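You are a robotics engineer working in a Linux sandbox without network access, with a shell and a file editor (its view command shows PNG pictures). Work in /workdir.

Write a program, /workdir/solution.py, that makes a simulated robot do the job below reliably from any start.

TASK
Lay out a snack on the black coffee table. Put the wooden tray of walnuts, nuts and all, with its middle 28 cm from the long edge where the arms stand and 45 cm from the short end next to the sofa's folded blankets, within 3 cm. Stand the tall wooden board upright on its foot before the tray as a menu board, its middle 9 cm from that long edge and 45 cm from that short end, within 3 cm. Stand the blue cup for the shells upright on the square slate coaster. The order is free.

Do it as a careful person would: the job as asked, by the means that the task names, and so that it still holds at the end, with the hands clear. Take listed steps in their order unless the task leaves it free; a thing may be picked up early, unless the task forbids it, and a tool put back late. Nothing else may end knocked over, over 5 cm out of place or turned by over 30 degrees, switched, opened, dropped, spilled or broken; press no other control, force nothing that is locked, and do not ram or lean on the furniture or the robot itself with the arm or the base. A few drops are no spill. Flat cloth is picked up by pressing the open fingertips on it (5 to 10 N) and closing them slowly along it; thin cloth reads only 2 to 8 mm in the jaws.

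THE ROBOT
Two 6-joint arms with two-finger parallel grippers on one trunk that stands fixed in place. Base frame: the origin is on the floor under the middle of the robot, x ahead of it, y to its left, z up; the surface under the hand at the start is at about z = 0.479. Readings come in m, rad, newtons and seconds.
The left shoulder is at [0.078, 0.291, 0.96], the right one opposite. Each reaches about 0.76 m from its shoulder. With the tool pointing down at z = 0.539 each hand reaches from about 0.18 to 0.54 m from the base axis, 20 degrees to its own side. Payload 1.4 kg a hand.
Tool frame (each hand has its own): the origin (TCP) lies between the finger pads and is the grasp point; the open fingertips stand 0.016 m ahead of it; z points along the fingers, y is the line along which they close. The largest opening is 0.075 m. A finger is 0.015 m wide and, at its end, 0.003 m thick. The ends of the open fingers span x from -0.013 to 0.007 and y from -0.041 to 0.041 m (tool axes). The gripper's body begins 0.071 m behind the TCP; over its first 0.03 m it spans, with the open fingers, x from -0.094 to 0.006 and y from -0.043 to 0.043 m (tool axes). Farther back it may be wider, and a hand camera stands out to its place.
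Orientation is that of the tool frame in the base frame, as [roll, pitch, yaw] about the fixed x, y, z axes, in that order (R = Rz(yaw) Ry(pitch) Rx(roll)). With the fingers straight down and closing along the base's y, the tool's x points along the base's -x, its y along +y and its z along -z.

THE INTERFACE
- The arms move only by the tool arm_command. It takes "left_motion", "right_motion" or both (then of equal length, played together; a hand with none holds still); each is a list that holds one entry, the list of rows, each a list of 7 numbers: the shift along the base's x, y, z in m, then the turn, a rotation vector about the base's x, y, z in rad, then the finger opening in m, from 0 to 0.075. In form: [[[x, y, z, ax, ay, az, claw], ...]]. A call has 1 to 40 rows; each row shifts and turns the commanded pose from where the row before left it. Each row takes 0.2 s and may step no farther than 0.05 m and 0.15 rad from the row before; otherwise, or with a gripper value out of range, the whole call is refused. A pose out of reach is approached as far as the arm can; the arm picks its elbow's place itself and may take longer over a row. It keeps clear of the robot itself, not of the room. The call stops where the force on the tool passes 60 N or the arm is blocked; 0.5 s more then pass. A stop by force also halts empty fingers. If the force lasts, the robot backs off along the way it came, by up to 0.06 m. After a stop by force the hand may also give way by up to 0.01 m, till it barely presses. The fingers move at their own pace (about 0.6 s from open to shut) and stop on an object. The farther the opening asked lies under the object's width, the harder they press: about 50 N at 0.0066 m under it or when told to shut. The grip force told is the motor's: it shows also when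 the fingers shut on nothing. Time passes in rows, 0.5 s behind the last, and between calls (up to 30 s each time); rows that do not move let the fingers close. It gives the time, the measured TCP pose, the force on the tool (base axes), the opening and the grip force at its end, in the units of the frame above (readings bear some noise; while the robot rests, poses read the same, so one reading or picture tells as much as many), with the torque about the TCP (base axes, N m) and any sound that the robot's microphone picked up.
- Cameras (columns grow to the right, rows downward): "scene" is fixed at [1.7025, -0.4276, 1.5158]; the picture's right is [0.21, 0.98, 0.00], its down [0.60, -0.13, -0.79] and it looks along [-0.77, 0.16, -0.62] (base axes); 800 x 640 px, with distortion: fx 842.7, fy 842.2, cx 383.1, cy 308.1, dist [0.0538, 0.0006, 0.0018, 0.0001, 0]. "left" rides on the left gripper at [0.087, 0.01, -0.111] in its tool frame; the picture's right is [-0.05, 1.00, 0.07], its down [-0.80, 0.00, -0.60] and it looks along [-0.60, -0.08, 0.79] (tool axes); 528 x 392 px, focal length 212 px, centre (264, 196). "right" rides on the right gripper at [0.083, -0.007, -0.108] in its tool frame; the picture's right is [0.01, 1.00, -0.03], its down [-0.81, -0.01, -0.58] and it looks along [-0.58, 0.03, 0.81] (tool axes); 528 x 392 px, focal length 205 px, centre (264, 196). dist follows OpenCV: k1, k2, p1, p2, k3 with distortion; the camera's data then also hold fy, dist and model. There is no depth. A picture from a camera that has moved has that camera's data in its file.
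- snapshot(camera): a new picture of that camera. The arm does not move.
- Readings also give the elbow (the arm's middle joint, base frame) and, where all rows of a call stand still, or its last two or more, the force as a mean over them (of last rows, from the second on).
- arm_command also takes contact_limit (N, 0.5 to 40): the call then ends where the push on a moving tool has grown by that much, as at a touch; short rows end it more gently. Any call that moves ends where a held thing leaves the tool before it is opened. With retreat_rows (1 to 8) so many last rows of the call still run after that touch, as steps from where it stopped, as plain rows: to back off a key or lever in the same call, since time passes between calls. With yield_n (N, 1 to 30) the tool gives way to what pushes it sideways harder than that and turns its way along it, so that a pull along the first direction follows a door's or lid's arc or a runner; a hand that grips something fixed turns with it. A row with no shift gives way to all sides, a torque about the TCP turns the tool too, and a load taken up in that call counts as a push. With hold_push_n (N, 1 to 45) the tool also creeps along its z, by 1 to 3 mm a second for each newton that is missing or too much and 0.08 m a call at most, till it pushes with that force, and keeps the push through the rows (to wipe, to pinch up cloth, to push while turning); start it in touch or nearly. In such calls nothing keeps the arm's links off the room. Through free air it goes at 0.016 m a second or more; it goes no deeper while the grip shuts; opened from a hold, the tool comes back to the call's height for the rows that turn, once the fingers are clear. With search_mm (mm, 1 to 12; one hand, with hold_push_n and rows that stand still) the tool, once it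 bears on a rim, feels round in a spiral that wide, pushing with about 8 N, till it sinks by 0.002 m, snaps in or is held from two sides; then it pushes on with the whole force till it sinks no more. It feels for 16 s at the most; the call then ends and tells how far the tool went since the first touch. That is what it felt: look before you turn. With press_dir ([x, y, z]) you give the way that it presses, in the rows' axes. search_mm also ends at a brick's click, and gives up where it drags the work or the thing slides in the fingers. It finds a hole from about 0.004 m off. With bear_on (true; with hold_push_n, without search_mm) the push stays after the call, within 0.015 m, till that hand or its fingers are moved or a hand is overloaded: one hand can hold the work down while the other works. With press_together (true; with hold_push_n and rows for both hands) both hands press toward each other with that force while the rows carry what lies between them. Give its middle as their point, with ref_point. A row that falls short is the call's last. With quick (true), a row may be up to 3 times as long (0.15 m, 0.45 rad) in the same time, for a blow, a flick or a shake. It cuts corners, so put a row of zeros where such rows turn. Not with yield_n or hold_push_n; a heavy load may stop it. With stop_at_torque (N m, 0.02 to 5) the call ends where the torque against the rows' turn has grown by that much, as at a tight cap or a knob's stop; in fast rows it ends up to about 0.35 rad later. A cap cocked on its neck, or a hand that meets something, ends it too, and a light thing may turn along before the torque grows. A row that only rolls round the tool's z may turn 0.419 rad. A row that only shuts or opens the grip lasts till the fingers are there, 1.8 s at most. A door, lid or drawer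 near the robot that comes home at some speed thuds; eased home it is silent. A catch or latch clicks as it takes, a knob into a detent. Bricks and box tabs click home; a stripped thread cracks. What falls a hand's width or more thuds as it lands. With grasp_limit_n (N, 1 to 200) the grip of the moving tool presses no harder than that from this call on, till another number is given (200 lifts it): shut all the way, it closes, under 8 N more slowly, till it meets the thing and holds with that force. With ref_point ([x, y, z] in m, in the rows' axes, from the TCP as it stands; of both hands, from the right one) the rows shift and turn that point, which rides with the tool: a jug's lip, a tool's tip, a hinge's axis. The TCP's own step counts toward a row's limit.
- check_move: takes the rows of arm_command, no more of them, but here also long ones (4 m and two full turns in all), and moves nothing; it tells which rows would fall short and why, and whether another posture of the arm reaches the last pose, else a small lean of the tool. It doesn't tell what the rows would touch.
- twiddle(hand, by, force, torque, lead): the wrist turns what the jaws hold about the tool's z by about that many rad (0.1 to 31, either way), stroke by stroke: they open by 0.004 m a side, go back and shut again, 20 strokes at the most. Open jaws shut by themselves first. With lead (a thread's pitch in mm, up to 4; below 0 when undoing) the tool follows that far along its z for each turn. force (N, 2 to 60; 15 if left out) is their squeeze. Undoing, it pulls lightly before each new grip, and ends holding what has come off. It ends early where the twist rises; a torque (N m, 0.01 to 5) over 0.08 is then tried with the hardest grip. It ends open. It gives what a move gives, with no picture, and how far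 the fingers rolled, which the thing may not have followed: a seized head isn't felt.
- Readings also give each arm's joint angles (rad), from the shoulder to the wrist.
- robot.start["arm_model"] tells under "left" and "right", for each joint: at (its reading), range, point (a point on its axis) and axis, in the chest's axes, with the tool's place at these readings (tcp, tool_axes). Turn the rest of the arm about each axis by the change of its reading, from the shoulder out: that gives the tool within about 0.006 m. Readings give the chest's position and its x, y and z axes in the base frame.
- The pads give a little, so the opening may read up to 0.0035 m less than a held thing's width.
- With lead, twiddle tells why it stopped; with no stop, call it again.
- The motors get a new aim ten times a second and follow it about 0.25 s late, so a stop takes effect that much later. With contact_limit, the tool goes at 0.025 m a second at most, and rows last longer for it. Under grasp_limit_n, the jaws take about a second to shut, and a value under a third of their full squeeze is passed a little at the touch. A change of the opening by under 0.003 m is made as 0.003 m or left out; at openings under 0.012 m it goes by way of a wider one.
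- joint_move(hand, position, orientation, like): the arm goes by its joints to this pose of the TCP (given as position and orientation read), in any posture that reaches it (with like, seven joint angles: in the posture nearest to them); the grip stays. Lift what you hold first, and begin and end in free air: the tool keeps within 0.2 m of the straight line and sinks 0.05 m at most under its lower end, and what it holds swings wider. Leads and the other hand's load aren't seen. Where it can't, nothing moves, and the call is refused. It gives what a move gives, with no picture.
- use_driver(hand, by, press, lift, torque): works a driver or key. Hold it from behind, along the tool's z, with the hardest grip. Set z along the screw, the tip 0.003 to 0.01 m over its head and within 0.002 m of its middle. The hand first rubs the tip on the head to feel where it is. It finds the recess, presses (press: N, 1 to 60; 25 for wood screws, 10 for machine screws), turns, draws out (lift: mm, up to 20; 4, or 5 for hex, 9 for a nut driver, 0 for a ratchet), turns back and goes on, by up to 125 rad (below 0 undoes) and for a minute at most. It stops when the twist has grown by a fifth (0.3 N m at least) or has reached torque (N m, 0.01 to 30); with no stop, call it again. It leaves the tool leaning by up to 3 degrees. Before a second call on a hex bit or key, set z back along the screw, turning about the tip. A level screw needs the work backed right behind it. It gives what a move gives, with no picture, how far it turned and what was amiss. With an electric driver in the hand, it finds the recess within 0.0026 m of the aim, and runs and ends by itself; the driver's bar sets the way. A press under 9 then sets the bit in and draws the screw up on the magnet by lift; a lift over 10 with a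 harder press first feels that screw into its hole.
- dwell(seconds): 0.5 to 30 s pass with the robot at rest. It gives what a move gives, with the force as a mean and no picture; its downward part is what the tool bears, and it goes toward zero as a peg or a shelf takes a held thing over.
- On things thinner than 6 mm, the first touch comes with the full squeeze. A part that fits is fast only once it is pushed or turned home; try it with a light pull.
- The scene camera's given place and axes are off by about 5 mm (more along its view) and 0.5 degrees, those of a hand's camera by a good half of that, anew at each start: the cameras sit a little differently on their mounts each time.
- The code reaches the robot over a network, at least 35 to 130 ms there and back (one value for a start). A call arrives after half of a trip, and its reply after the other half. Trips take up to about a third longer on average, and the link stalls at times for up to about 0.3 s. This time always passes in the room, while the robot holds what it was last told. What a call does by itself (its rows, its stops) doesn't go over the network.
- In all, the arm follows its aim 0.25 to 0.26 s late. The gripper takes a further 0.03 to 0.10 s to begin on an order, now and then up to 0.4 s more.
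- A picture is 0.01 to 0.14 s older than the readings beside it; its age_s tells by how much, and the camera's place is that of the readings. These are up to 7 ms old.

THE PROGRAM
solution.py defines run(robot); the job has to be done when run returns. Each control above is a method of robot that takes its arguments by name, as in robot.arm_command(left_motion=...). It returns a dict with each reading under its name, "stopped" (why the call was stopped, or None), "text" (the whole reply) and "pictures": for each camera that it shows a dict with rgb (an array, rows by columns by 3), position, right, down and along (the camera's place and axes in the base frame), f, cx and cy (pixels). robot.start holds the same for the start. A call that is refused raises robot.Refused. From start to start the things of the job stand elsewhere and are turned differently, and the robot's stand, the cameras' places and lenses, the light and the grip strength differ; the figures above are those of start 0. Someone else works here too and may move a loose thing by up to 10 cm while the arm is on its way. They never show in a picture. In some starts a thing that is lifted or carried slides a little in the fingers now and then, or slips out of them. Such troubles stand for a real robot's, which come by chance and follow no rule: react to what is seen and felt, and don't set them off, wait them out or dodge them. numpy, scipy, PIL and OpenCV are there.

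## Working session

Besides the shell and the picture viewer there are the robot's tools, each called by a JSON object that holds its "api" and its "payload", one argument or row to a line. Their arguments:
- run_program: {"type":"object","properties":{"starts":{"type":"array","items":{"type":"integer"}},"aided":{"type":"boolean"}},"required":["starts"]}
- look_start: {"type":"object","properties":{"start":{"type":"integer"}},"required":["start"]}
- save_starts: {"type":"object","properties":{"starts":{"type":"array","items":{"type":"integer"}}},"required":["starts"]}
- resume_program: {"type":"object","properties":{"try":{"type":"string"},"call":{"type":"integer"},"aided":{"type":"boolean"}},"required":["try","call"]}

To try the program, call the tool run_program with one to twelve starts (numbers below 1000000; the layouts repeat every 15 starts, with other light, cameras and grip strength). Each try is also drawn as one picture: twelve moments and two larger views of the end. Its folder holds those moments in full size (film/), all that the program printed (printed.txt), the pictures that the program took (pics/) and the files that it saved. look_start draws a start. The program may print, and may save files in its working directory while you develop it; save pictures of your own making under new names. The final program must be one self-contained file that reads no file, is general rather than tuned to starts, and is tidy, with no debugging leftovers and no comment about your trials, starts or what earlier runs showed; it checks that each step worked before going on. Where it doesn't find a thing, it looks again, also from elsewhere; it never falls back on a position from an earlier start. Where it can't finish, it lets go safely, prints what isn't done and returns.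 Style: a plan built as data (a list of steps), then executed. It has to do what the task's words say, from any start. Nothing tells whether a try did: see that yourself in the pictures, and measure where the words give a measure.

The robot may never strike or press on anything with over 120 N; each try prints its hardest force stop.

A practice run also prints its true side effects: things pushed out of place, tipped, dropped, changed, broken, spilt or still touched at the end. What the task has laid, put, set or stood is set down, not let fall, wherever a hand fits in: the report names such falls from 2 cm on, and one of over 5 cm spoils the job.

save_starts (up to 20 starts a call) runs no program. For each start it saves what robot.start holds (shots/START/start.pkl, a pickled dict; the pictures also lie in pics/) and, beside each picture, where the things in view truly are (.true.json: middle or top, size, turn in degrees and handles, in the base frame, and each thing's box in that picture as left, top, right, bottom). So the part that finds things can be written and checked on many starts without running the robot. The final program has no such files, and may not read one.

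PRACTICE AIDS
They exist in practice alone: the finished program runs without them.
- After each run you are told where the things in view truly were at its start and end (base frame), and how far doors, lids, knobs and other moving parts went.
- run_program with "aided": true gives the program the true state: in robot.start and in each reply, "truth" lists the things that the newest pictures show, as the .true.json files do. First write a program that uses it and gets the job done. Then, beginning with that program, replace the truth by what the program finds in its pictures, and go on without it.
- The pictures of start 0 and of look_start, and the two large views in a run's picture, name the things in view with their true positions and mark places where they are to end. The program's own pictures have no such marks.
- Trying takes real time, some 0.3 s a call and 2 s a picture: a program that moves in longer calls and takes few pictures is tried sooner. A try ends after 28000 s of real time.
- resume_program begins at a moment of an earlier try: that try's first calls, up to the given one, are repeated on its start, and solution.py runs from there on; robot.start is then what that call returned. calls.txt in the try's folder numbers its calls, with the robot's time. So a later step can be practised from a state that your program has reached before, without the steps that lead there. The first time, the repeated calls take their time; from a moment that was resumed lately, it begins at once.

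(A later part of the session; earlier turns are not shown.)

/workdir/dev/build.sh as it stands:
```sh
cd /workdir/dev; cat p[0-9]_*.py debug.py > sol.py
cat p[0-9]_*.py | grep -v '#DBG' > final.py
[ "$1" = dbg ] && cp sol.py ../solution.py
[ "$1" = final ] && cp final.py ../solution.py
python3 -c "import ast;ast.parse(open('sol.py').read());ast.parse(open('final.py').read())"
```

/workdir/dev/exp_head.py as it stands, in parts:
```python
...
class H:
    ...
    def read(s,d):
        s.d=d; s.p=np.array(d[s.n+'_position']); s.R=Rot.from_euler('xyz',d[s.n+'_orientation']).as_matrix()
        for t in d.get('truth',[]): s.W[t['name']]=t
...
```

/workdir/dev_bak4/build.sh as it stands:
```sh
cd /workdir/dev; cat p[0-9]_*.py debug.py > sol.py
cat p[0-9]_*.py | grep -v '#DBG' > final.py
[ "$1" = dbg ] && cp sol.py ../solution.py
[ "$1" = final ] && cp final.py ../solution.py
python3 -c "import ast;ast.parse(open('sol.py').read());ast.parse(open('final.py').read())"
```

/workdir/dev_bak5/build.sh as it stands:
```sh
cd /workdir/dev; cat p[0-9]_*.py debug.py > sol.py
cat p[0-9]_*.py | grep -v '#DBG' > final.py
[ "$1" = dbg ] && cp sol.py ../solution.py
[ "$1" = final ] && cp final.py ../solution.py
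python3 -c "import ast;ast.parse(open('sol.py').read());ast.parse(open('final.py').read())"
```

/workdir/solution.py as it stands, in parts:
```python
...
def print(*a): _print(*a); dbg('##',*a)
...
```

{"api": "run_program", "payload": {
  "starts": [210,999990,200,7,50003,36],
  "aided": true
}}

```text
start 210: the program ran to its end; ended at 258 s after 208 calls; force stops 0; side effects: none; picture: runs/033_start210/film.png
truly, at the start (base frame, m): nut tray middle [0.547, -0.191, 0.494], turned -90.0 degrees; coffee table top top [0.596, -0.096, 0.479], turned -90.0 degrees; bread board on its foot middle [0.363, 0.212, 0.652], turned 0.0 degrees; stoneware cup middle [0.278, -0.323, 0.524], turned -114.0 degrees; slate coaster middle [0.351, -0.152, 0.482], turned 108.0 degrees; walnut middle [0.503, -0.213, 0.501], turned -10.0 degrees; walnut middle [0.503, -0.169, 0.501], turned -50.0 degrees; walnut middle [0.503, -0.257, 0.501], turned 30.0 degrees; walnut middle [0.503, -0.125, 0.501], turned -90.0 degrees; walnut middle [0.548, -0.213, 0.501], turned 150.0 degrees; walnut middle [0.546, -0.169, 0.501], turned 110.0 degrees; walnut middle [0.547, -0.257, 0.501], turned -170.0 degrees; walnut middle [0.547, -0.125, 0.501], turned 70.0 degrees; walnut middle [0.591, -0.213, 0.501], turned -50.0 degrees; walnut middle [0.591, -0.169, 0.501], turned -90.0 degrees; walnut middle [0.591, -0.257, 0.501], turned -10.0 degrees
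truly, at the end (base frame, m): nut tray middle [0.516, 0.059, 0.494], turned -90.0 degrees; coffee table top top [0.596, -0.096, 0.479], turned -90.0 degrees; bread board on its foot middle [0.331, 0.048, 0.652], turned -90.0 degrees; stoneware cup middle [0.354, -0.148, 0.53], turned -117.0 degrees; slate coaster middle [0.351, -0.152, 0.482], turned 108.0 degrees
truly, parts that move: keepsake box hasp turns from 0 (shut) to 100 (open) degrees: -0 at the start, -0 to -0 on the way, -0 at the end
tray: done, 4 mm from its mark
cup: done, 6 mm from its mark
board: done, 3 mm from its mark

start 999990: the program ran to its end; ended at 261 s after 213 calls; force stops 0; side effects: none; picture: runs/033_start999990/film.png
truly, at the start (base frame, m): nut tray middle [0.547, -0.191, 0.494], turned -90.0 degrees; coffee table top top [0.596, -0.096, 0.479], turned -90.0 degrees; bread board on its foot middle [0.363, 0.212, 0.652], turned 0.0 degrees; stoneware cup middle [0.278, -0.323, 0.524], turned -114.0 degrees; slate coaster middle [0.351, -0.152, 0.482], turned 108.0 degrees; walnut middle [0.503, -0.213, 0.501], turned -10.0 degrees; walnut middle [0.503, -0.169, 0.501], turned -50.0 degrees; walnut middle [0.503, -0.257, 0.501], turned 30.0 degrees; walnut middle [0.503, -0.125, 0.501], turned -90.0 degrees; walnut middle [0.548, -0.213, 0.501], turned 150.0 degrees; walnut middle [0.546, -0.169, 0.501], turned 110.0 degrees; walnut middle [0.547, -0.257, 0.501], turned -170.0 degrees; walnut middle [0.547, -0.125, 0.501], turned 70.0 degrees; walnut middle [0.591, -0.213, 0.501], turned -50.0 degrees; walnut middle [0.591, -0.169, 0.501], turned -90.0 degrees; walnut middle [0.591, -0.257, 0.501], turned -10.0 degrees
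truly, at the end (base frame, m): nut tray middle [0.517, 0.058, 0.494], turned -90.0 degrees; coffee table top top [0.596, -0.096, 0.479], turned -90.0 degrees; bread board on its foot middle [0.325, 0.057, 0.652], turned -90.0 degrees; stoneware cup middle [0.35, -0.151, 0.53], turned -123.0 degrees; slate coaster middle [0.351, -0.152, 0.482], turned 108.0 degrees
truly, parts that move: keepsake box hasp turns from 0 (shut) to 100 (open) degrees: -0 at the start, -0 to -0 on the way, -0 at the end
cup: the cup is not under the hand; looking again
tray: done, 3 mm from its mark
cup: done, 4 mm from its mark
board: done, 5 mm from its mark

start 200: the program ran to its end; ended at 252 s after 212 calls; force stops 0; side effects: none; picture: runs/033_start200/film.png
truly, at the start (base frame, m): nut tray middle [0.551, -0.132, 0.491], turned -84.0 degrees; coffee table top top [0.59, -0.032, 0.476], turned -84.0 degrees; bread board on its foot middle [0.33, 0.43, 0.647], turned 6.0 degrees; stoneware cup middle [0.339, -0.306, 0.518], turned -91.0 degrees; slate coaster middle [0.376, -0.18, 0.479], turned -103.0 degrees; walnut middle [0.515, -0.203, 0.498], turned 36.0 degrees; walnut middle [0.509, -0.159, 0.498], turned -4.0 degrees; walnut middle [0.558, -0.197, 0.498], turned -164.0 degrees; walnut middle [0.554, -0.154, 0.498], turned 156.0 degrees; walnut middle [0.504, -0.115, 0.498], turned -44.0 degrees; walnut middle [0.601, -0.193, 0.498], turned -4.0 degrees; key fob middle [0.687, -0.155, 0.56], turned -84.0 degrees; walnut middle [0.548, -0.11, 0.498], turned 116.0 degrees; walnut middle [0.597, -0.149, 0.498], turned -44.0 degrees; walnut middle [0.5, -0.071, 0.499], turned -84.0 degrees; walnut middle [0.592, -0.106, 0.498], turned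 -84.0 degrees
truly, at the end (base frame, m): nut tray middle [0.497, 0.119, 0.491], turned -84.0 degrees; coffee table top top [0.59, -0.032, 0.476], turned -84.0 degrees; bread board on its foot middle [0.304, 0.095, 0.647], turned -84.0 degrees; stoneware cup middle [0.378, -0.179, 0.524], turned -102.0 degrees; slate coaster middle [0.376, -0.18, 0.479], turned -103.0 degrees
truly, parts that move: keepsake box hasp turns from 0 (shut) to 100 (open) degrees: -0 at the start, -0 to -0 on the way, -0 at the end
tray: done, 8 mm from its mark
cup: done, 4 mm from its mark
board: done, 14 mm from its mark

start 7: the program ran to its end; ended at 267 s after 213 calls; force stops 0; side effects: none; picture: runs/033_start7/film.png
truly, at the start (base frame, m): nut tray middle [0.519, -0.189, 0.499], turned -92.0 degrees; coffee table top top [0.571, -0.095, 0.484], turned -92.0 degrees; bread board on its foot middle [0.508, 0.241, 0.674], turned -2.0 degrees; stoneware cup middle [0.369, -0.32, 0.529], turned 29.0 degrees; slate coaster middle [0.31, -0.158, 0.487], turned -5.0 degrees; walnut middle [0.474, -0.209, 0.506], turned -12.0 degrees; walnut middle [0.475, -0.165, 0.505], turned -52.0 degrees; walnut middle [0.473, -0.254, 0.506], turned 28.0 degrees; walnut middle [0.477, -0.121, 0.506], turned -92.0 degrees; walnut middle [0.519, -0.167, 0.506], turned 108.0 degrees; walnut middle [0.519, -0.211, 0.506], turned 148.0 degrees; walnut middle [0.516, -0.254, 0.506], turned -172.0 degrees; walnut middle [0.521, -0.122, 0.506], turned 68.0 degrees; walnut middle [0.562, -0.212, 0.506], turned -52.0 degrees; walnut middle [0.563, -0.168, 0.506], turned -92.0 degrees; key fob middle [0.647, -0.235, 0.571], turned -92.0 degrees
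truly, at the end (base frame, m): nut tray middle [0.499, 0.068, 0.499], turned -92.0 degrees; coffee table top top [0.571, -0.095, 0.484], turned -92.0 degrees; bread board on its foot middle [0.31, 0.062, 0.674], turned -91.0 degrees; stoneware cup middle [0.309, -0.156, 0.534], turned 32.0 degrees; slate coaster middle [0.31, -0.158, 0.487], turned -5.0 degrees
truly, parts that move: keepsake box hasp turns from 0 (shut) to 100 (open) degrees: -0 at the start, -0 to -0 on the way, -0 at the end
cup: the cup is not under the hand; looking again
tray: done, 10 mm from its mark
cup: done, 5 mm from its mark
board: done, 3 mm from its mark

start 50003: the program ran to its end; ended at 305 s after 270 calls; force stops 0; side effects: none; picture: runs/033_start50003/film.png
truly, at the start (base frame, m): nut tray middle [0.611, -0.116, 0.498], turned -84.0 degrees; coffee table top top [0.65, -0.016, 0.483], turned -84.0 degrees; bread board on its foot middle [0.392, 0.409, 0.66], turned 6.0 degrees; stoneware cup middle [0.479, -0.25, 0.526], turned 72.0 degrees; slate coaster middle [0.427, -0.089, 0.486], turned 42.0 degrees; picture book middle [0.502, -0.468, 0.488], turned -78.0 degrees
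truly, at the end (base frame, m): nut tray middle [0.555, 0.126, 0.498], turned -83.0 degrees; coffee table top top [0.65, -0.016, 0.483], turned -84.0 degrees; bread board on its foot middle [0.369, 0.104, 0.66], turned -85.0 degrees; stoneware cup middle [0.425, -0.087, 0.532], turned 82.0 degrees; slate coaster middle [0.427, -0.089, 0.486], turned 42.0 degrees
truly, parts that move: keepsake box hasp turns from 0 (shut) to 100 (open) degrees: -0 at the start, -0 to -0 on the way, -0 at the end
tray: done, 2 mm from its mark
cup: done, 4 mm from its mark
board: done, 4 mm from its mark

start 36: the program ran to its end; ended at 260 s after 209 calls; force stops 0; side effects: none; picture: runs/033_start36/film.png
truly, at the start (base frame, m): nut tray middle [0.534, -0.221, 0.501], turned -89.0 degrees; coffee table top top [0.583, -0.125, 0.486], turned -89.0 degrees; bread board on its foot middle [0.392, 0.365, 0.658], turned 1.0 degrees; stoneware cup middle [0.285, -0.358, 0.529], turned -87.0 degrees; slate coaster middle [0.334, -0.202, 0.489], turned 60.0 degrees; walnut middle [0.49, -0.155, 0.508], turned -89.0 degrees; watch middle [0.633, -0.155, 0.579], turned -94.0 degrees; walnut middle [0.534, -0.155, 0.508], turned 71.0 degrees; walnut middle [0.49, -0.199, 0.507], turned -49.0 degrees; keepsake box hasp middle [0.621, -0.146, 0.549], turned to -0.0 degrees (shut 0.0, open 100.0); walnut middle [0.491, -0.243, 0.508], turned -9.0 degrees; walnut middle [0.492, -0.288, 0.508], turned 31.0 degrees; walnut middle [0.578, -0.154, 0.508], turned -129.0 degrees; walnut middle [0.534, -0.199, 0.508], turned 111.0 degrees; walnut middle [0.536, -0.243, 0.508], turned 151.0 degrees; walnut middle [0.535, -0.287, 0.508], turned -169.0 degrees
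truly, at the end (base frame, m): nut tray middle [0.504, 0.034, 0.501], turned -89.0 degrees; coffee table top top [0.583, -0.125, 0.486], turned -89.0 degrees; bread board on its foot middle [0.314, 0.023, 0.658], turned -90.0 degrees; stoneware cup middle [0.336, -0.201, 0.535], turned -79.0 degrees; slate coaster middle [0.336, -0.201, 0.489], turned 60.0 degrees
truly, parts that move: keepsake box hasp turns from 0 (shut) to 100 (open) degrees: -0 at the start, -0 to -0 on the way, -0 at the end
tray: done, 9 mm from its mark
cup: done, 3 mm from its mark
board: done, 6 mm from its mark
```

```bash
cd /workdir && grep -c "out of reach" runs/033_*/texts.txt; grep -n -B8 -A8 "not under" runs/033_start999990/dbg.txt | cut -c1-200; echo; cat runs/028_start50003/printed.txt; ls runs/028_start50003; grep -n -i "stop\|left the" runs/028_start50003/calls.txt | cut -c1-250 | head; sed -n 1,5p runs/028_start50003/calls.txt | cut -c1-200
```

```text
runs/033_start200/texts.txt:0
runs/033_start210/texts.txt:0
runs/033_start36/texts.txt:0
runs/033_start50003/texts.txt:0
runs/033_start7/texts.txt:0
runs/033_start999990/texts.txt:0
71-STEP cup miss 187 V[29]
72-direct 0.0202 right 0
73- plan cup right [-246.   -53.3    6.1] False [-16.9  26.   79.7] 14.3 [76, 85]
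74-  loc [-2.9 -4.6 -8.6] [ 1.1 -3.3  1.6] [29.9 29.8 29.9 29.1] V[30]
75-  sight [0.3 0.3 0.1] 0.424 0.473 V[32]
76-  loc [ 1.  -0.2 -7.1] [ 1.  -2.4  0.7] [21. 24.]
77-  sight [ 5.5  8.7 -0.1] 0.385 0.0214 V[34]
78-  * free t 105 w 37.8 est [-320.5 -224.6   44.1] tilt 0.0 TRUE [-249. -220.   45.] tilt 0 low 0
79:## cup: the cup is not under the hand; looking again
80-doubt cup 0.999 0.0492 0.571 (array([-251.1, -217.4,    0. ]), 0.5182819804223381)
81-STEP cup miss 164 V[35]
82-direct 0.0628 right 0
83- plan cup right [-246.   -53.3    6.1] False [-17.  -26.2  80.3] 14.3 [86, 88]
84-  loc [-2.1 -1.7 -1.5] [ 0.6 -2.   0.5] [34.8 34.4 33.6 33.5] V[36]
85-  sight [-0.4  1.2  0.3] 0.192 0.632 V[38]
86-  loc [-4.1 -0.7  2.3] [ 0.  -2.   0.1] [35.4 35.4]
87-  sight [-0.3 -0.3  0.1] 0.391 0.575 V[40]

cup: the fingers do not hold the cup; looking again
tray: done, 1 mm from its mark
cup: done, 3 mm from its mark
board: done, 8 mm from its mark
calls.txt
film
film.png
pics
printed.txt
solution.py
1 2.4 s arm_command
2 6.1 s arm_command
3 7.4 s arm_command
4 13.0 s arm_command
5 13.1 s snapshot
```

```bash
cd /workdir && ls runs/028_start50003/pics | grep png | tr '\n' ' ' | cut -c1-3000; cat dev/mont.py
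```

```text
000_left.png 000_right.png 000_scene.png 007_scene.png 008_scene.png 009_scene.png 012_scene.png 013_right.png 015_right.png 028_scene.png 029_right.png 031_scene.png 032_right.png 035_scene.png 036_right.png 038_scene.png 039_right.png 041_scene.png 042_right.png 044_scene.png 045_right.png 047_scene.png 048_right.png 050_scene.png 051_right.png 053_scene.png 054_right.png 056_scene.png 057_right.png 059_scene.png 060_right.png 062_scene.png 063_right.png 065_scene.png 066_right.png 083_scene.png 086_scene.png 087_left.png 089_left.png 102_scene.png 103_left.png 106_scene.png 107_left.png 109_scene.png 110_left.png 114_scene.png 115_left.png 127_scene.png 128_scene.png 130_scene.png 131_right.png 133_right.png 147_scene.png 149_scene.png 150_right.png 152_right.png 163_scene.png 164_right.png 166_scene.png 167_right.png 169_scene.png 170_right.png 172_scene.png 173_right.png 175_scene.png 176_right.png 178_scene.png 179_right.png 181_scene.png 182_right.png 184_scene.png 185_right.png 196_scene.png 197_scene.png 199_scene.png 200_left.png 202_left.png 216_scene.png 217_left.png 221_scene.png 222_left.png 226_scene.png 227_left.png 231_scene.png 232_left.png 236_scene.png 237_left.png 241_scene.png 242_left.png 246_scene.png 247_left.png 258_scene.png 259_scene.png 
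import sys,glob
from PIL import Image,ImageDraw
# usage: mont.py out cols scale files...
out,cols,sc=sys.argv[1],int(sys.argv[2]),float(sys.argv[3]); fs=sys.argv[4:]
ims=[Image.open(f).convert('RGB') for f in fs]; w=int(ims[0].width*sc); h=int(ims[0].height*sc)
M=Image.new('RGB',(w*cols,h*((len(ims)+cols-1)//cols)))
for i,im in enumerate(ims):
    im=im.resize((w,h),Image.LANCZOS); ImageDraw.Draw(im).text((3,3),fs[i].replace('runs/','').replace('/pics','')[-34:],fill=(0,255,0)); M.paste(im,(i%cols*w,i//cols*h))
M.save('/workdir/view/'+out)
```

View /workdir/runs/028_start50003/film.png

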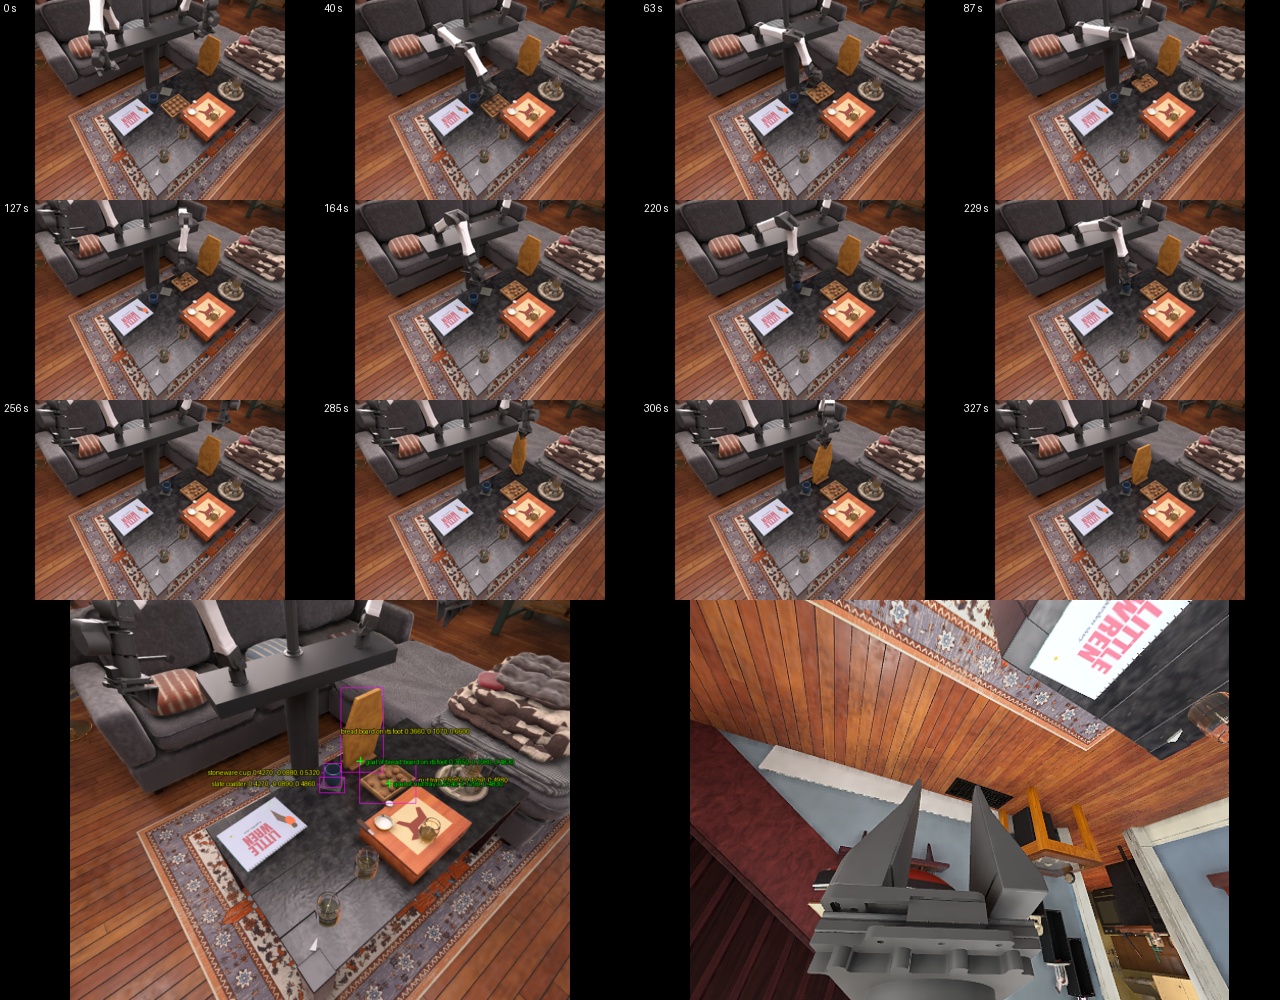

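```bash
cd /workdir && P=runs/028_start50003/pics; python3 dev/mont.py show.png 2 1.2 $P/131_right.png $P/133_right.png $P/150_right.png $P/152_right.png; sed -n 128,150p runs/028_start50003/calls.txt
```

```text
128 181.8 s arm_command
129 184.2 s arm_command
130 190.4 s arm_command
131 190.5 s snapshot
132 197.4 s arm_command
133 197.5 s snapshot
134 197.8 s snapshot
135 200.3 s arm_command
136 200.4 s snapshot
137 201.6 s arm_command
138 202.3 s arm_command
139 203.1 s arm_command
140 204.5 s arm_command
141 205.9 s arm_command
142 207.3 s arm_command
143 208.7 s arm_command
144 211.3 s arm_command
145 213.1 s arm_command
146 213.2 s snapshot
147 213.5 s snapshot
148 215.7 s arm_command
149 215.7 s snapshot
150 216.0 s snapshot
```

View /workdir/view/show.png

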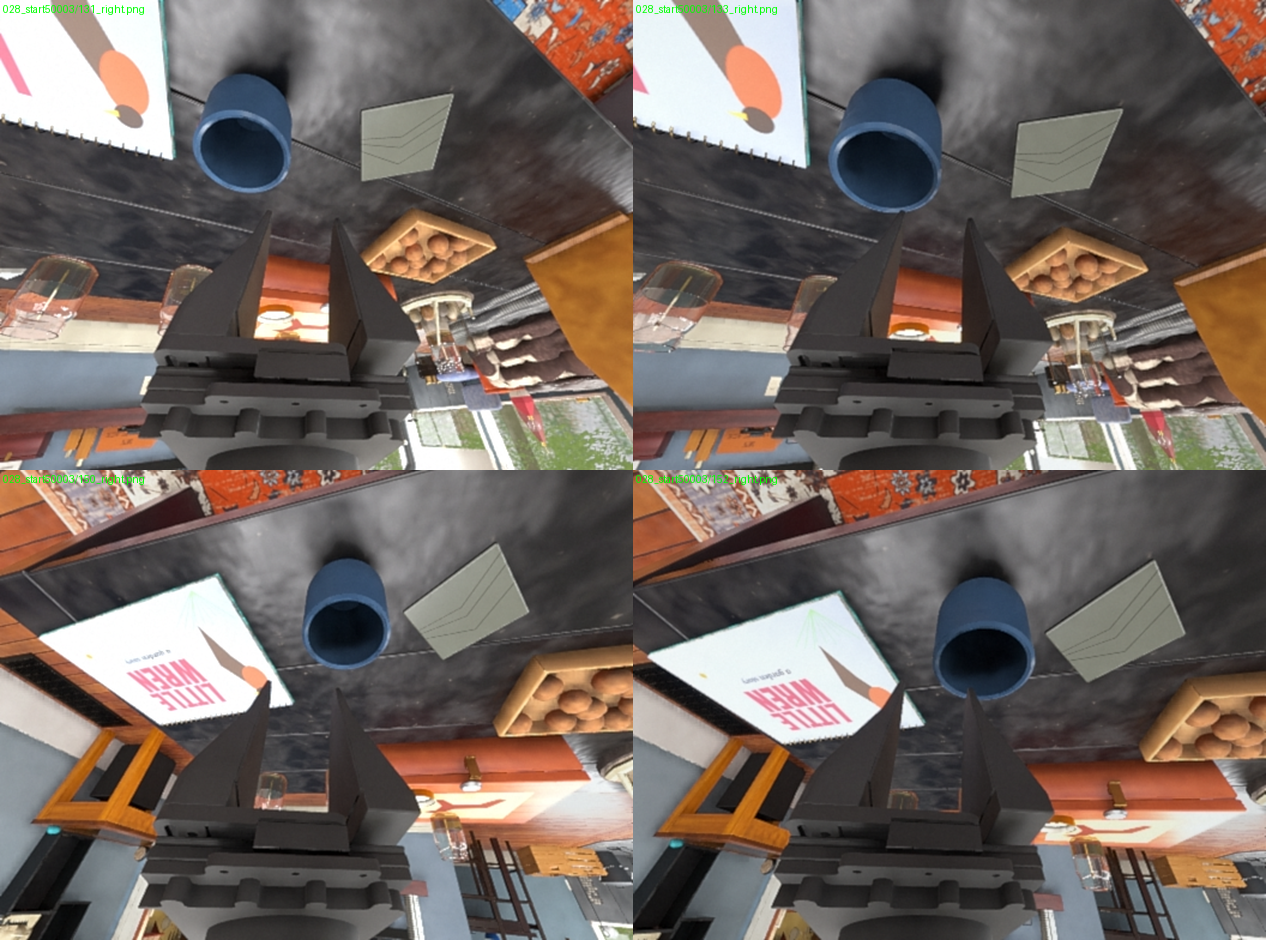

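```bash
cd /workdir && sh dev/build.sh final && rm -rf dev_bak6 && mkdir dev_bak6 && cp dev/*.py dev/build.sh dev_bak6/; md5sum solution.py; awk 'length>120{print FILENAME": "FNR}' solution.py; grep -n -i "dbg\|truth\|open(\|pickle\|trial\|layout" solution.py; python3 - <<'EOF'
import ast,re,collections
s=open('/workdir/solution.py').read(); t=ast.parse(s)
names=[n.name for n in ast.walk(t) if isinstance(n,(ast.FunctionDef,ast.ClassDef))]+[x.id for n in t.body if isinstance(n,ast.Assign) for x in ast.walk(n.targets[0]) if isinstance(x,ast.Name)]
print([n for n in names if len(re.findall(r'\b'+n+r'\b',s))<2])
EOF
diff dev_bak5/final.py solution.py
```

```text
74c0139e7b383ea065f8b9aeb371a577  solution.py
['__call__', '__matmul__']
652a653
> OUT_OF_REACH = "out of reach"           # as the robot's reply words it
655a657,659
> SHELF_NOSE = (0.15, 0.0, -0.135)        # the front of the shelf that bears the shoulders, from the chest
> SHELF_THICKNESS = 0.06
> SHELF_BERTH = 0.03                      # the robot halts an arm that comes much nearer
665a670,673
> class OutOfReach(Trouble):
>     """The robot has halted an arm short of its aim, though nothing touched it."""
> 
> 
705a714
>         self.shelf = np.add(SHELF_NOSE, start["chest position"])
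771c780
<         """Balls (x, y, z, radius) that fill the arm at a tool pose; the last two are the fingertips."""
---
>         """Balls (x, y, z, radius) that fill the camera and then the arm, from shoulder to fingertips."""
774a784
>             (tool([self.mount.pos + (0.008, 0, -0.01)]), 0.025),
778d787
<             (tool([self.mount.pos + (0.008, 0, -0.01)]), 0.025),
786a796,805
>     def shelf_gap(self, tool):
>         """How far the hand could draw back before the shelf is in its way; below 0 it has to go ahead."""
>         x, _, z, radius = self.bulk(tool, WIDE_OPEN / 2)[10:].T     # from the middle of the forearm on
>         berth = radius + SHELF_BERTH
>         beside = np.abs(z - self.shelf[2]) - SHELF_THICKNESS / 2 - 0.75 * berth
>         return np.min(x - self.shelf[0] - berth + 2 * np.maximum(beside, 0))
> 
>     def clear_of_shelf(self, tool):
>         return tool.shifted((max(-self.shelf_gap(tool), 0), 0, 0))
> 
820c839
<         return reply["stopped"] or ("is out of reach" if "out of reach" in reply["text"] else None)
---
>         return reply["stopped"] or (OUT_OF_REACH if OUT_OF_REACH in reply["text"] else None)
837,838c856,857
<         """The pose, leant as far as allowed and then drawn in by as much as the arm is too short for it."""
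<         pose = self.leaning(pose, self.may_lean)
---
>         """The pose, kept off the shelf, leant as far as allowed and drawn in where the arm is too short for it."""
>         pose = self.leaning(self.clear_of_shelf(pose), self.may_lean)
863a883,884
>                 if stopped == OUT_OF_REACH:
>                     raise OutOfReach(f"the aim of the {self.side} arm is out of reach")
920,921c941,951
<         if self.tool.gap(self.aloft(self.parking))[0] > 0.05:
<             self.swing(self.parking)
---
>         """Takes the arm out of the way; if the robot halts it for its own body's sake, from farther ahead."""
>         for tries_left in (2, 1, 0):
>             try:
>                 if self.tool.gap(self.aloft(self.parking))[0] > 0.05:
>                     self.swing(self.parking)
>                 return
>             except OutOfReach:
>                 if not tries_left:
>                     raise
>                 with contextlib.suppress(OutOfReach):
>                     self.move(self.tool.shifted((0.03, 0, 0)), speed=0.05)
1162a1193,1195
>             gaps = [arm.shelf_gap(arm.reading(tool).shifted(UP * rise)) for rise in (0, HOVER / 2, HOVER)]
>             cost += crowding(min(np.add(gaps, (0, 0, 0.03))), 0.02, -0.004)    # a look can be had from beside
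>         if cost < np.inf:
1164,1165c1197,1198
<             cost += 0.3 * sum(self.arm_cost(arm, hover.toward(aloft, share)) for share in (0, 0.3, 0.6))
<             cost += 0.1 * hover.gap(aloft)[1] ** 2
---
>             way = [arm.clear_of_shelf(hover.toward(aloft, share)) for share in (0, 0.3, 0.6)]
>             cost += 0.3 * sum(self.arm_cost(arm, pose) for pose in way) + 0.1 * hover.gap(aloft)[1] ** 2
```

{"api": "run_program", "payload": {
  "starts": [215,216,217,218,219,220,221,222,223,224,225,240]
}}

```text
start 215: the program ran to its end; ended at 251 s after 171 calls; force stops 0; side effects: none; picture: runs/034_start215/film.png
truly, at the start (base frame, m): nut tray middle [0.551, -0.132, 0.491], turned -84.0 degrees; coffee table top top [0.59, -0.032, 0.476], turned -84.0 degrees; bread board on its foot middle [0.33, 0.43, 0.647], turned 6.0 degrees; stoneware cup middle [0.339, -0.306, 0.518], turned -91.0 degrees; slate coaster middle [0.376, -0.18, 0.479], turned -103.0 degrees; walnut middle [0.5, -0.071, 0.499], turned -84.0 degrees; walnut middle [0.504, -0.115, 0.498], turned -44.0 degrees; walnut middle [0.509, -0.159, 0.498], turned -4.0 degrees; watch middle [0.653, -0.021, 0.561], turned -84.0 degrees; walnut middle [0.543, -0.066, 0.498], turned 76.0 degrees; walnut middle [0.515, -0.203, 0.498], turned 36.0 degrees; keepsake box hasp middle [0.64, -0.014, 0.533], turned to -0.0 degrees (shut 0.0, open 100.0); walnut middle [0.548, -0.11, 0.498], turned 116.0 degrees; walnut middle [0.554, -0.154, 0.498], turned 156.0 degrees; walnut middle [0.587, -0.061, 0.498], turned -124.0 degrees; walnut middle [0.558, -0.197, 0.498], turned -164.0 degrees
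truly, at the end (base frame, m): nut tray middle [0.492, 0.117, 0.491], turned -84.0 degrees; coffee table top top [0.59, -0.032, 0.476], turned -84.0 degrees; bread board on its foot middle [0.305, 0.095, 0.646], turned -84.0 degrees; stoneware cup middle [0.376, -0.179, 0.524], turned -84.0 degrees; slate coaster middle [0.376, -0.18, 0.479], turned -103.0 degrees
truly, parts that move: keepsake box hasp turns from 0 (shut) to 100 (open) degrees: -0 at the start, -0 to -0 on the way, -0 at the end
cup: the cup is not under the hand; looking again
tray: done, 6 mm from its mark
cup: done, 3 mm from its mark
board: done, 4 mm from its mark

start 216: the program ran to its end; ended at 258 s after 170 calls; force stops 0; side effects: none; picture: runs/034_start216/film.png
truly, at the start (base frame, m): nut tray middle [0.534, -0.221, 0.501], turned -89.0 degrees; coffee table top top [0.583, -0.125, 0.486], turned -89.0 degrees; bread board on its foot middle [0.392, 0.365, 0.658], turned 1.0 degrees; stoneware cup middle [0.285, -0.358, 0.529], turned -87.0 degrees; slate coaster middle [0.334, -0.202, 0.489], turned 60.0 degrees; walnut middle [0.49, -0.199, 0.507], turned -49.0 degrees; walnut middle [0.49, -0.155, 0.508], turned -89.0 degrees; walnut middle [0.491, -0.243, 0.508], turned -9.0 degrees; walnut middle [0.492, -0.288, 0.508], turned 31.0 degrees; watch middle [0.633, -0.155, 0.579], turned -94.0 degrees; walnut middle [0.534, -0.199, 0.508], turned 111.0 degrees; walnut middle [0.534, -0.155, 0.508], turned 71.0 degrees; walnut middle [0.536, -0.243, 0.508], turned 151.0 degrees; walnut middle [0.535, -0.287, 0.508], turned -169.0 degrees; key fob middle [0.643, -0.309, 0.579], turned -94.0 degrees; keepsake box hasp middle [0.621, -0.146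, 0.549], turned to -0.0 degrees (shut 0.0, open 100.0)
truly, at the end (base frame, m): nut tray middle [0.512, 0.035, 0.501], turned -88.0 degrees; coffee table top top [0.583, -0.125, 0.486], turned -89.0 degrees; bread board on its foot middle [0.31, 0.023, 0.658], turned -90.0 degrees; stoneware cup middle [0.332, -0.203, 0.535], turned -78.0 degrees; slate coaster middle [0.334, -0.202, 0.489], turned 60.0 degrees
truly, parts that move: keepsake box hasp turns from 0 (shut) to 100 (open) degrees: -0 at the start, -0 to -0 on the way, -0 at the end
tray: done, 12 mm from its mark
cup: done, 1 mm from its mark
board: done, 3 mm from its mark

start 217: the program ran to its end; ended at 276 s after 178 calls; force stops 0; side effects: none; picture: runs/034_start217/film.png
truly, at the start (base frame, m): nut tray middle [0.519, -0.189, 0.499], turned -92.0 degrees; coffee table top top [0.571, -0.095, 0.484], turned -92.0 degrees; bread board on its foot middle [0.508, 0.241, 0.674], turned -2.0 degrees; stoneware cup middle [0.369, -0.32, 0.529], turned 29.0 degrees; slate coaster middle [0.31, -0.158, 0.487], turned -5.0 degrees; walnut middle [0.474, -0.209, 0.506], turned -12.0 degrees; walnut middle [0.473, -0.254, 0.506], turned 28.0 degrees; walnut middle [0.475, -0.165, 0.505], turned -52.0 degrees; walnut middle [0.519, -0.211, 0.506], turned 148.0 degrees; walnut middle [0.516, -0.254, 0.506], turned -172.0 degrees; walnut middle [0.477, -0.121, 0.506], turned -92.0 degrees; walnut middle [0.519, -0.167, 0.506], turned 108.0 degrees; key fob middle [0.647, -0.235, 0.571], turned -92.0 degrees; walnut middle [0.521, -0.122, 0.506], turned 68.0 degrees; walnut middle [0.562, -0.212, 0.506], turned -52.0 degrees; walnut middle [0.56, -0.256, 0.506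], turned -12.0 degrees
truly, at the end (base frame, m): nut tray middle [0.496, 0.067, 0.499], turned -92.0 degrees; coffee table top top [0.571, -0.095, 0.484], turned -92.0 degrees; bread board on its foot middle [0.308, 0.064, 0.674], turned -92.0 degrees; stoneware cup middle [0.311, -0.155, 0.534], turned 28.0 degrees; slate coaster middle [0.31, -0.158, 0.487], turned -5.0 degrees
truly, parts that move: keepsake box hasp turns from 0 (shut) to 100 (open) degrees: -0 at the start, -0 to -0 on the way, -0 at the end
cup: the cup is not under the hand; looking again
tray: done, 7 mm from its mark
cup: done, 4 mm from its mark
board: done, 5 mm from its mark

start 218: the program ran to its end; ended at 352 s after 241 calls; force stops 0; side effects: none; picture: runs/034_start218/film.png
truly, at the start (base frame, m): nut tray middle [0.611, -0.116, 0.498], turned -84.0 degrees; coffee table top top [0.65, -0.016, 0.483], turned -84.0 degrees; bread board on its foot middle [0.392, 0.409, 0.66], turned 6.0 degrees; stoneware cup middle [0.479, -0.25, 0.526], turned 72.0 degrees; slate coaster middle [0.427, -0.089, 0.486], turned 42.0 degrees; walnut middle [0.565, -0.099, 0.504], turned -44.0 degrees; walnut middle [0.56, -0.055, 0.505], turned -84.0 degrees; walnut middle [0.57, -0.143, 0.505], turned -4.0 degrees; walnut middle [0.575, -0.187, 0.505], turned 36.0 degrees; walnut middle [0.609, -0.094, 0.505], turned 116.0 degrees; walnut middle [0.604, -0.05, 0.505], turned 76.0 degrees; walnut middle [0.615, -0.138, 0.505], turned 156.0 degrees; walnut middle [0.618, -0.182, 0.505], turned -164.0 degrees; watch middle [0.704, -0.007, 0.574], turned -84.0 degrees
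truly, at the end (base frame, m): nut tray middle [0.552, 0.132, 0.498], turned -84.0 degrees; coffee table top top [0.65, -0.016, 0.483], turned -84.0 degrees; bread board on its foot middle [0.365, 0.104, 0.66], turned -84.0 degrees; stoneware cup middle [0.425, -0.089, 0.532], turned 74.0 degrees; slate coaster middle [0.427, -0.089, 0.486], turned 42.0 degrees
truly, parts that move: keepsake box hasp turns from 0 (shut) to 100 (open) degrees: -0 at the start, -0 to -0 on the way, -0 at the end
tray: the left arm stopped in row 4 (left hand): the held thing left the tool; the commanded pose is now the measured one; looking again
tray: done, 4 mm from its mark
cup: done, 4 mm from its mark
board: done, 4 mm from its mark

start 219: the program ran to its end; ended at 238 s after 169 calls; force stops 0; side effects: none; picture: runs/034_start219/film.png
truly, at the start (base frame, m): nut tray middle [0.548, -0.217, 0.5], turned -87.0 degrees; coffee table top top [0.592, -0.12, 0.485], turned -87.0 degrees; bread board on its foot middle [0.343, 0.267, 0.662], turned 3.0 degrees; stoneware cup middle [0.333, -0.366, 0.528], turned -80.0 degrees; slate coaster middle [0.373, -0.164, 0.488], turned 10.0 degrees; walnut middle [0.505, -0.242, 0.507], turned -7.0 degrees; walnut middle [0.508, -0.286, 0.507], turned 33.0 degrees; walnut middle [0.502, -0.198, 0.507], turned -47.0 degrees; walnut middle [0.5, -0.154, 0.507], turned -87.0 degrees; walnut middle [0.55, -0.239, 0.507], turned 153.0 degrees; walnut middle [0.551, -0.283, 0.507], turned -167.0 degrees; walnut middle [0.546, -0.195, 0.507], turned 113.0 degrees; walnut middle [0.544, -0.151, 0.507], turned 73.0 degrees; walnut middle [0.593, -0.237, 0.507], turned -47.0 degrees; walnut middle [0.595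, -0.281, 0.507], turned -7.0 degrees; walnut middle [0.59, -0.193, 0.507], turned -87.0 degrees
truly, at the end (base frame, m): nut tray middle [0.505, 0.034, 0.5], turned -86.0 degrees; coffee table top top [0.592, -0.12, 0.485], turned -87.0 degrees; bread board on its foot middle [0.313, 0.02, 0.662], turned -87.0 degrees; stoneware cup middle [0.374, -0.164, 0.534], turned -79.0 degrees; slate coaster middle [0.373, -0.164, 0.488], turned 10.0 degrees
truly, parts that move: keepsake box hasp turns from 0 (shut) to 100 (open) degrees: -0 at the start, -0 to -0 on the way, -0 at the end
tray: done, 8 mm from its mark
cup: done, 2 mm from its mark
board: done, 6 mm from its mark

start 220: the program ran to its end; ended at 288 s after 192 calls; force stops 0; side effects: none; picture: runs/034_start220/film.png
truly, at the start (base frame, m): nut tray middle [0.552, -0.138, 0.485], turned -88.0 degrees; coffee table top top [0.598, -0.041, 0.47], turned -88.0 degrees; bread board on its foot middle [0.351, 0.417, 0.656], turned 2.0 degrees; stoneware cup middle [0.316, -0.246, 0.514], turned 24.0 degrees; slate coaster middle [0.334, -0.095, 0.473], turned -141.0 degrees; picture book middle [0.451, -0.461, 0.475], turned -82.0 degrees; watch middle [0.649, -0.036, 0.565], turned -88.0 degrees; keepsake box hasp middle [0.635, -0.027, 0.534], turned to -0.0 degrees (shut 0.0, open 100.0)
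truly, at the end (base frame, m): nut tray middle [0.515, 0.105, 0.485], turned -87.0 degrees; coffee table top top [0.598, -0.041, 0.47], turned -88.0 degrees; bread board on its foot middle [0.325, 0.096, 0.656], turned -88.0 degrees; stoneware cup middle [0.339, -0.091, 0.52], turned 24.0 degrees; slate coaster middle [0.337, -0.092, 0.473], turned -141.0 degrees
truly, parts that move: keepsake box hasp turns from 0 (shut) to 100 (open) degrees: -0 at the start, -0 to -0 on the way, -0 at the end
tray: the right arm stopped in row 4 (right hand): the held thing left the tool; the commanded pose is now the measured one; looking again
tray: done, 2 mm from its mark
cup: done, 2 mm from its mark
board: done, 4 mm from its mark

start 221: the program ran to its end; ended at 240 s after 167 calls; force stops 0; side effects: none; picture: runs/034_start221/film.png
truly, at the start (base frame, m): nut tray middle [0.553, -0.133, 0.497], turned -88.0 degrees; coffee table top top [0.599, -0.036, 0.482], turned -88.0 degrees; bread board on its foot middle [0.417, 0.353, 0.655], turned 2.0 degrees; stoneware cup middle [0.324, -0.273, 0.526], turned 172.0 degrees; slate coaster middle [0.39, -0.144, 0.485], turned -7.0 degrees; walnut middle [0.512, -0.201, 0.503], turned 32.0 degrees; walnut middle [0.51, -0.157, 0.503], turned -8.0 degrees; walnut middle [0.508, -0.113, 0.503], turned -48.0 degrees; walnut middle [0.555, -0.199, 0.503], turned -168.0 degrees; walnut middle [0.555, -0.155, 0.503], turned 152.0 degrees; walnut middle [0.552, -0.111, 0.503], turned 112.0 degrees; walnut middle [0.507, -0.068, 0.504], turned -88.0 degrees; key fob middle [0.688, -0.166, 0.565], turned -88.0 degrees; walnut middle [0.599, -0.198, 0.503], turned -8.0 degrees; walnut middle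 [0.598, -0.154, 0.504], turned -48.0 degrees; walnut middle [0.55, -0.067, 0.504], turned 72.0 degrees
truly, at the end (base frame, m): nut tray middle [0.507, 0.115, 0.497], turned -89.0 degrees; coffee table top top [0.599, -0.036, 0.482], turned -88.0 degrees; bread board on its foot middle [0.324, 0.11, 0.655], turned -88.0 degrees; stoneware cup middle [0.39, -0.143, 0.532], turned 171.0 degrees; slate coaster middle [0.391, -0.143, 0.485], turned -7.0 degrees
truly, parts that move: keepsake box hasp turns from 0 (shut) to 100 (open) degrees: -0 at the start, -0 to -0 on the way, -0 at the end
tray: done, 8 mm from its mark
cup: done, 4 mm from its mark
board: done, 1 mm from its mark

start 222: the program ran to its end; ended at 355 s after 258 calls; force stops 0; side effects: none; picture: runs/034_start222/film.png
truly, at the start (base frame, m): nut tray middle [0.61, -0.184, 0.492], turned -95.0 degrees; coffee table top top [0.668, -0.093, 0.477], turned -95.0 degrees; bread board on its foot middle [0.57, 0.362, 0.661], turned -5.0 degrees; stoneware cup middle [0.333, -0.245, 0.52], turned -16.0 degrees; slate coaster middle [0.469, -0.135, 0.48], turned -87.0 degrees; walnut middle [0.564, -0.202, 0.499], turned -15.0 degrees; walnut middle [0.568, -0.158, 0.499], turned -55.0 degrees
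truly, at the end (base frame, m): nut tray middle [0.589, 0.068, 0.492], turned -94.0 degrees; coffee table top top [0.668, -0.093, 0.477], turned -95.0 degrees; bread board on its foot middle [0.412, 0.083, 0.661], turned -94.0 degrees; stoneware cup middle [0.469, -0.135, 0.526], turned -18.0 degrees; slate coaster middle [0.469, -0.135, 0.48], turned -87.0 degrees
truly, parts that move: keepsake box hasp turns from 0 (shut) to 100 (open) degrees: -0 at the start, -0 to -0 on the way, -0 at the end
board: the board has slid in the fingers; looking again
tray: done, 12 mm from its mark
cup: done, 2 mm from its mark
board: done, 9 mm from its mark

start 223: the program ran to its end; ended at 318 s after 207 calls; force stops 0; side effects: none; picture: runs/034_start223/film.png
truly, at the start (base frame, m): nut tray middle [0.55, -0.22, 0.501], turned -92.0 degrees; bread board on its foot middle [0.367, 0.213, 0.665], turned -2.0 degrees; stoneware cup middle [0.333, -0.344, 0.53], turned -7.0 degrees; slate coaster middle [0.328, -0.182, 0.489], turned -177.0 degrees; walnut middle [0.504, -0.284, 0.508], turned 28.0 degrees; walnut middle [0.505, -0.24, 0.507], turned -12.0 degrees; walnut middle [0.507, -0.196, 0.507], turned -52.0 degrees; walnut middle [0.547, -0.286, 0.507], turned -172.0 degrees; walnut middle [0.551, -0.242, 0.508], turned 148.0 degrees; walnut middle [0.509, -0.152, 0.508], turned -92.0 degrees; walnut middle [0.551, -0.198, 0.507], turned 108.0 degrees; walnut middle [0.591, -0.288, 0.507], turned -12.0 degrees; walnut middle [0.594, -0.244, 0.508], turned -52.0 degrees; walnut middle [0.553, -0.154, 0.508], turned 68.0 degrees; walnut middle [0.595, -0.2, 0.507], turned -92.0 degrees; walnut middle [0.597, -0.156, 0.507], turned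 -132.0 degrees
truly, at the end (base frame, m): nut tray middle [0.526, 0.031, 0.501], turned -93.0 degrees; coffee table top top [0.604, -0.127, 0.486], turned -92.0 degrees; bread board on its foot middle [0.345, 0.029, 0.665], turned -93.0 degrees; stoneware cup middle [0.327, -0.182, 0.536], turned -10.0 degrees; slate coaster middle [0.328, -0.182, 0.489], turned -177.0 degrees
truly, parts that move: keepsake box hasp turns from 0 (shut) to 100 (open) degrees: -0 at the start, -0 to -0 on the way, -0 at the end
tray: the right arm stopped in row 5 (right hand): the held thing left the tool; the commanded pose is now the measured one; looking again
tray: the right arm stopped in row 4 (right hand): the held thing left the tool; the commanded pose is now the measured one; looking again
tray: done, 6 mm from its mark
cup: done, 1 mm from its mark
board: done, 10 mm from its mark

start 224: the program ran to its end; ended at 358 s after 255 calls; force stops 0; side effects: none; picture: runs/034_start224/film.png
truly, at the start (base frame, m): nut tray middle [0.602, -0.183, 0.505], turned -92.0 degrees; coffee table top top [0.655, -0.089, 0.49], turned -92.0 degrees; bread board on its foot middle [0.448, 0.382, 0.68], turned -2.0 degrees; stoneware cup middle [0.337, -0.327, 0.532], turned 91.0 degrees; slate coaster middle [0.436, -0.155, 0.493], turned 52.0 degrees; picture book middle [0.435, -0.538, 0.495], turned -92.0 degrees
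truly, at the end (base frame, m): nut tray middle [0.571, 0.069, 0.505], turned -91.0 degrees; coffee table top top [0.655, -0.089, 0.49], turned -92.0 degrees; bread board on its foot middle [0.386, 0.075, 0.68], turned -92.0 degrees; stoneware cup middle [0.439, -0.154, 0.538], turned 90.0 degrees; slate coaster middle [0.436, -0.155, 0.493], turned 52.0 degrees
truly, parts that move: keepsake box hasp turns from 0 (shut) to 100 (open) degrees: -0 at the start, -0 to -0 on the way, -0 at the end
cup: the cup is not under the hand; looking again
board: the left arm stopped in row 4 (left hand): the held thing left the tool; the commanded pose is now the measured one; looking again
tray: done, 10 mm from its mark
cup: done, 3 mm from its mark
board: done, 9 mm from its mark

start 225: the program ran to its end; ended at 243 s after 174 calls; force stops 0; side effects: none; picture: runs/034_start225/film.png
truly, at the start (base frame, m): nut tray middle [0.547, -0.191, 0.494], turned -90.0 degrees; coffee table top top [0.596, -0.096, 0.479], turned -90.0 degrees; bread board on its foot middle [0.363, 0.212, 0.652], turned 0.0 degrees; stoneware cup middle [0.278, -0.323, 0.524], turned -114.0 degrees; slate coaster middle [0.351, -0.152, 0.482], turned 108.0 degrees; walnut middle [0.503, -0.257, 0.501], turned 30.0 degrees; walnut middle [0.503, -0.213, 0.501], turned -10.0 degrees; walnut middle [0.503, -0.169, 0.501], turned -50.0 degrees; walnut middle [0.503, -0.125, 0.501], turned -90.0 degrees; walnut middle [0.547, -0.257, 0.501], turned -170.0 degrees; walnut middle [0.548, -0.213, 0.501], turned 150.0 degrees; walnut middle [0.546, -0.169, 0.501], turned 110.0 degrees; walnut middle [0.547, -0.125, 0.501], turned 70.0 degrees; walnut middle [0.591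, -0.257, 0.501], turned -10.0 degrees; walnut middle [0.591, -0.213, 0.501], turned -50.0 degrees; walnut middle [0.591, -0.169, 0.501], turned -90.0 degrees
truly, at the end (base frame, m): nut tray middle [0.518, 0.063, 0.494], turned -90.0 degrees; coffee table top top [0.596, -0.096, 0.479], turned -90.0 degrees; bread board on its foot middle [0.328, 0.055, 0.652], turned -90.0 degrees; stoneware cup middle [0.35, -0.15, 0.53], turned -102.0 degrees; slate coaster middle [0.351, -0.152, 0.482], turned 108.0 degrees
truly, parts that move: keepsake box hasp turns from 0 (shut) to 100 (open) degrees: -0 at the start, -0 to -0 on the way, -0 at the end
tray: done, 6 mm from its mark
cup: done, 2 mm from its mark
board: done, 1 mm from its mark

start 240: the program ran to its end; ended at 246 s after 174 calls; force stops 0; side effects: none; picture: runs/034_start240/film.png
truly, at the start (base frame, m): nut tray middle [0.547, -0.191, 0.494], turned -90.0 degrees; coffee table top top [0.596, -0.096, 0.479], turned -90.0 degrees; bread board on its foot middle [0.363, 0.212, 0.652], turned 0.0 degrees; stoneware cup middle [0.278, -0.323, 0.524], turned -114.0 degrees; slate coaster middle [0.351, -0.152, 0.482], turned 108.0 degrees; walnut middle [0.503, -0.257, 0.501], turned 30.0 degrees; walnut middle [0.503, -0.213, 0.501], turned -10.0 degrees; walnut middle [0.547, -0.257, 0.501], turned -170.0 degrees; walnut middle [0.548, -0.213, 0.501], turned 150.0 degrees; walnut middle [0.503, -0.169, 0.501], turned -50.0 degrees; key fob middle [0.68, -0.228, 0.563], turned -90.0 degrees; walnut middle [0.591, -0.257, 0.501], turned -10.0 degrees; walnut middle [0.546, -0.169, 0.501], turned 110.0 degrees; walnut middle [0.591, -0.213, 0.501], turned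 -50.0 degrees; walnut middle [0.503, -0.125, 0.501], turned -90.0 degrees; walnut middle [0.591, -0.169, 0.501], turned -90.0 degrees
truly, at the end (base frame, m): nut tray middle [0.515, 0.06, 0.494], turned -90.0 degrees; coffee table top top [0.596, -0.096, 0.479], turned -90.0 degrees; bread board on its foot middle [0.327, 0.054, 0.652], turned -89.0 degrees; stoneware cup middle [0.352, -0.152, 0.53], turned -110.0 degrees; slate coaster middle [0.351, -0.152, 0.482], turned 108.0 degrees
truly, parts that move: keepsake box hasp turns from 0 (shut) to 100 (open) degrees: -0 at the start, -0 to -0 on the way, -0 at the end
tray: done, 5 mm from its mark
cup: done, 2 mm from its mark
board: done, 2 mm from its mark
```

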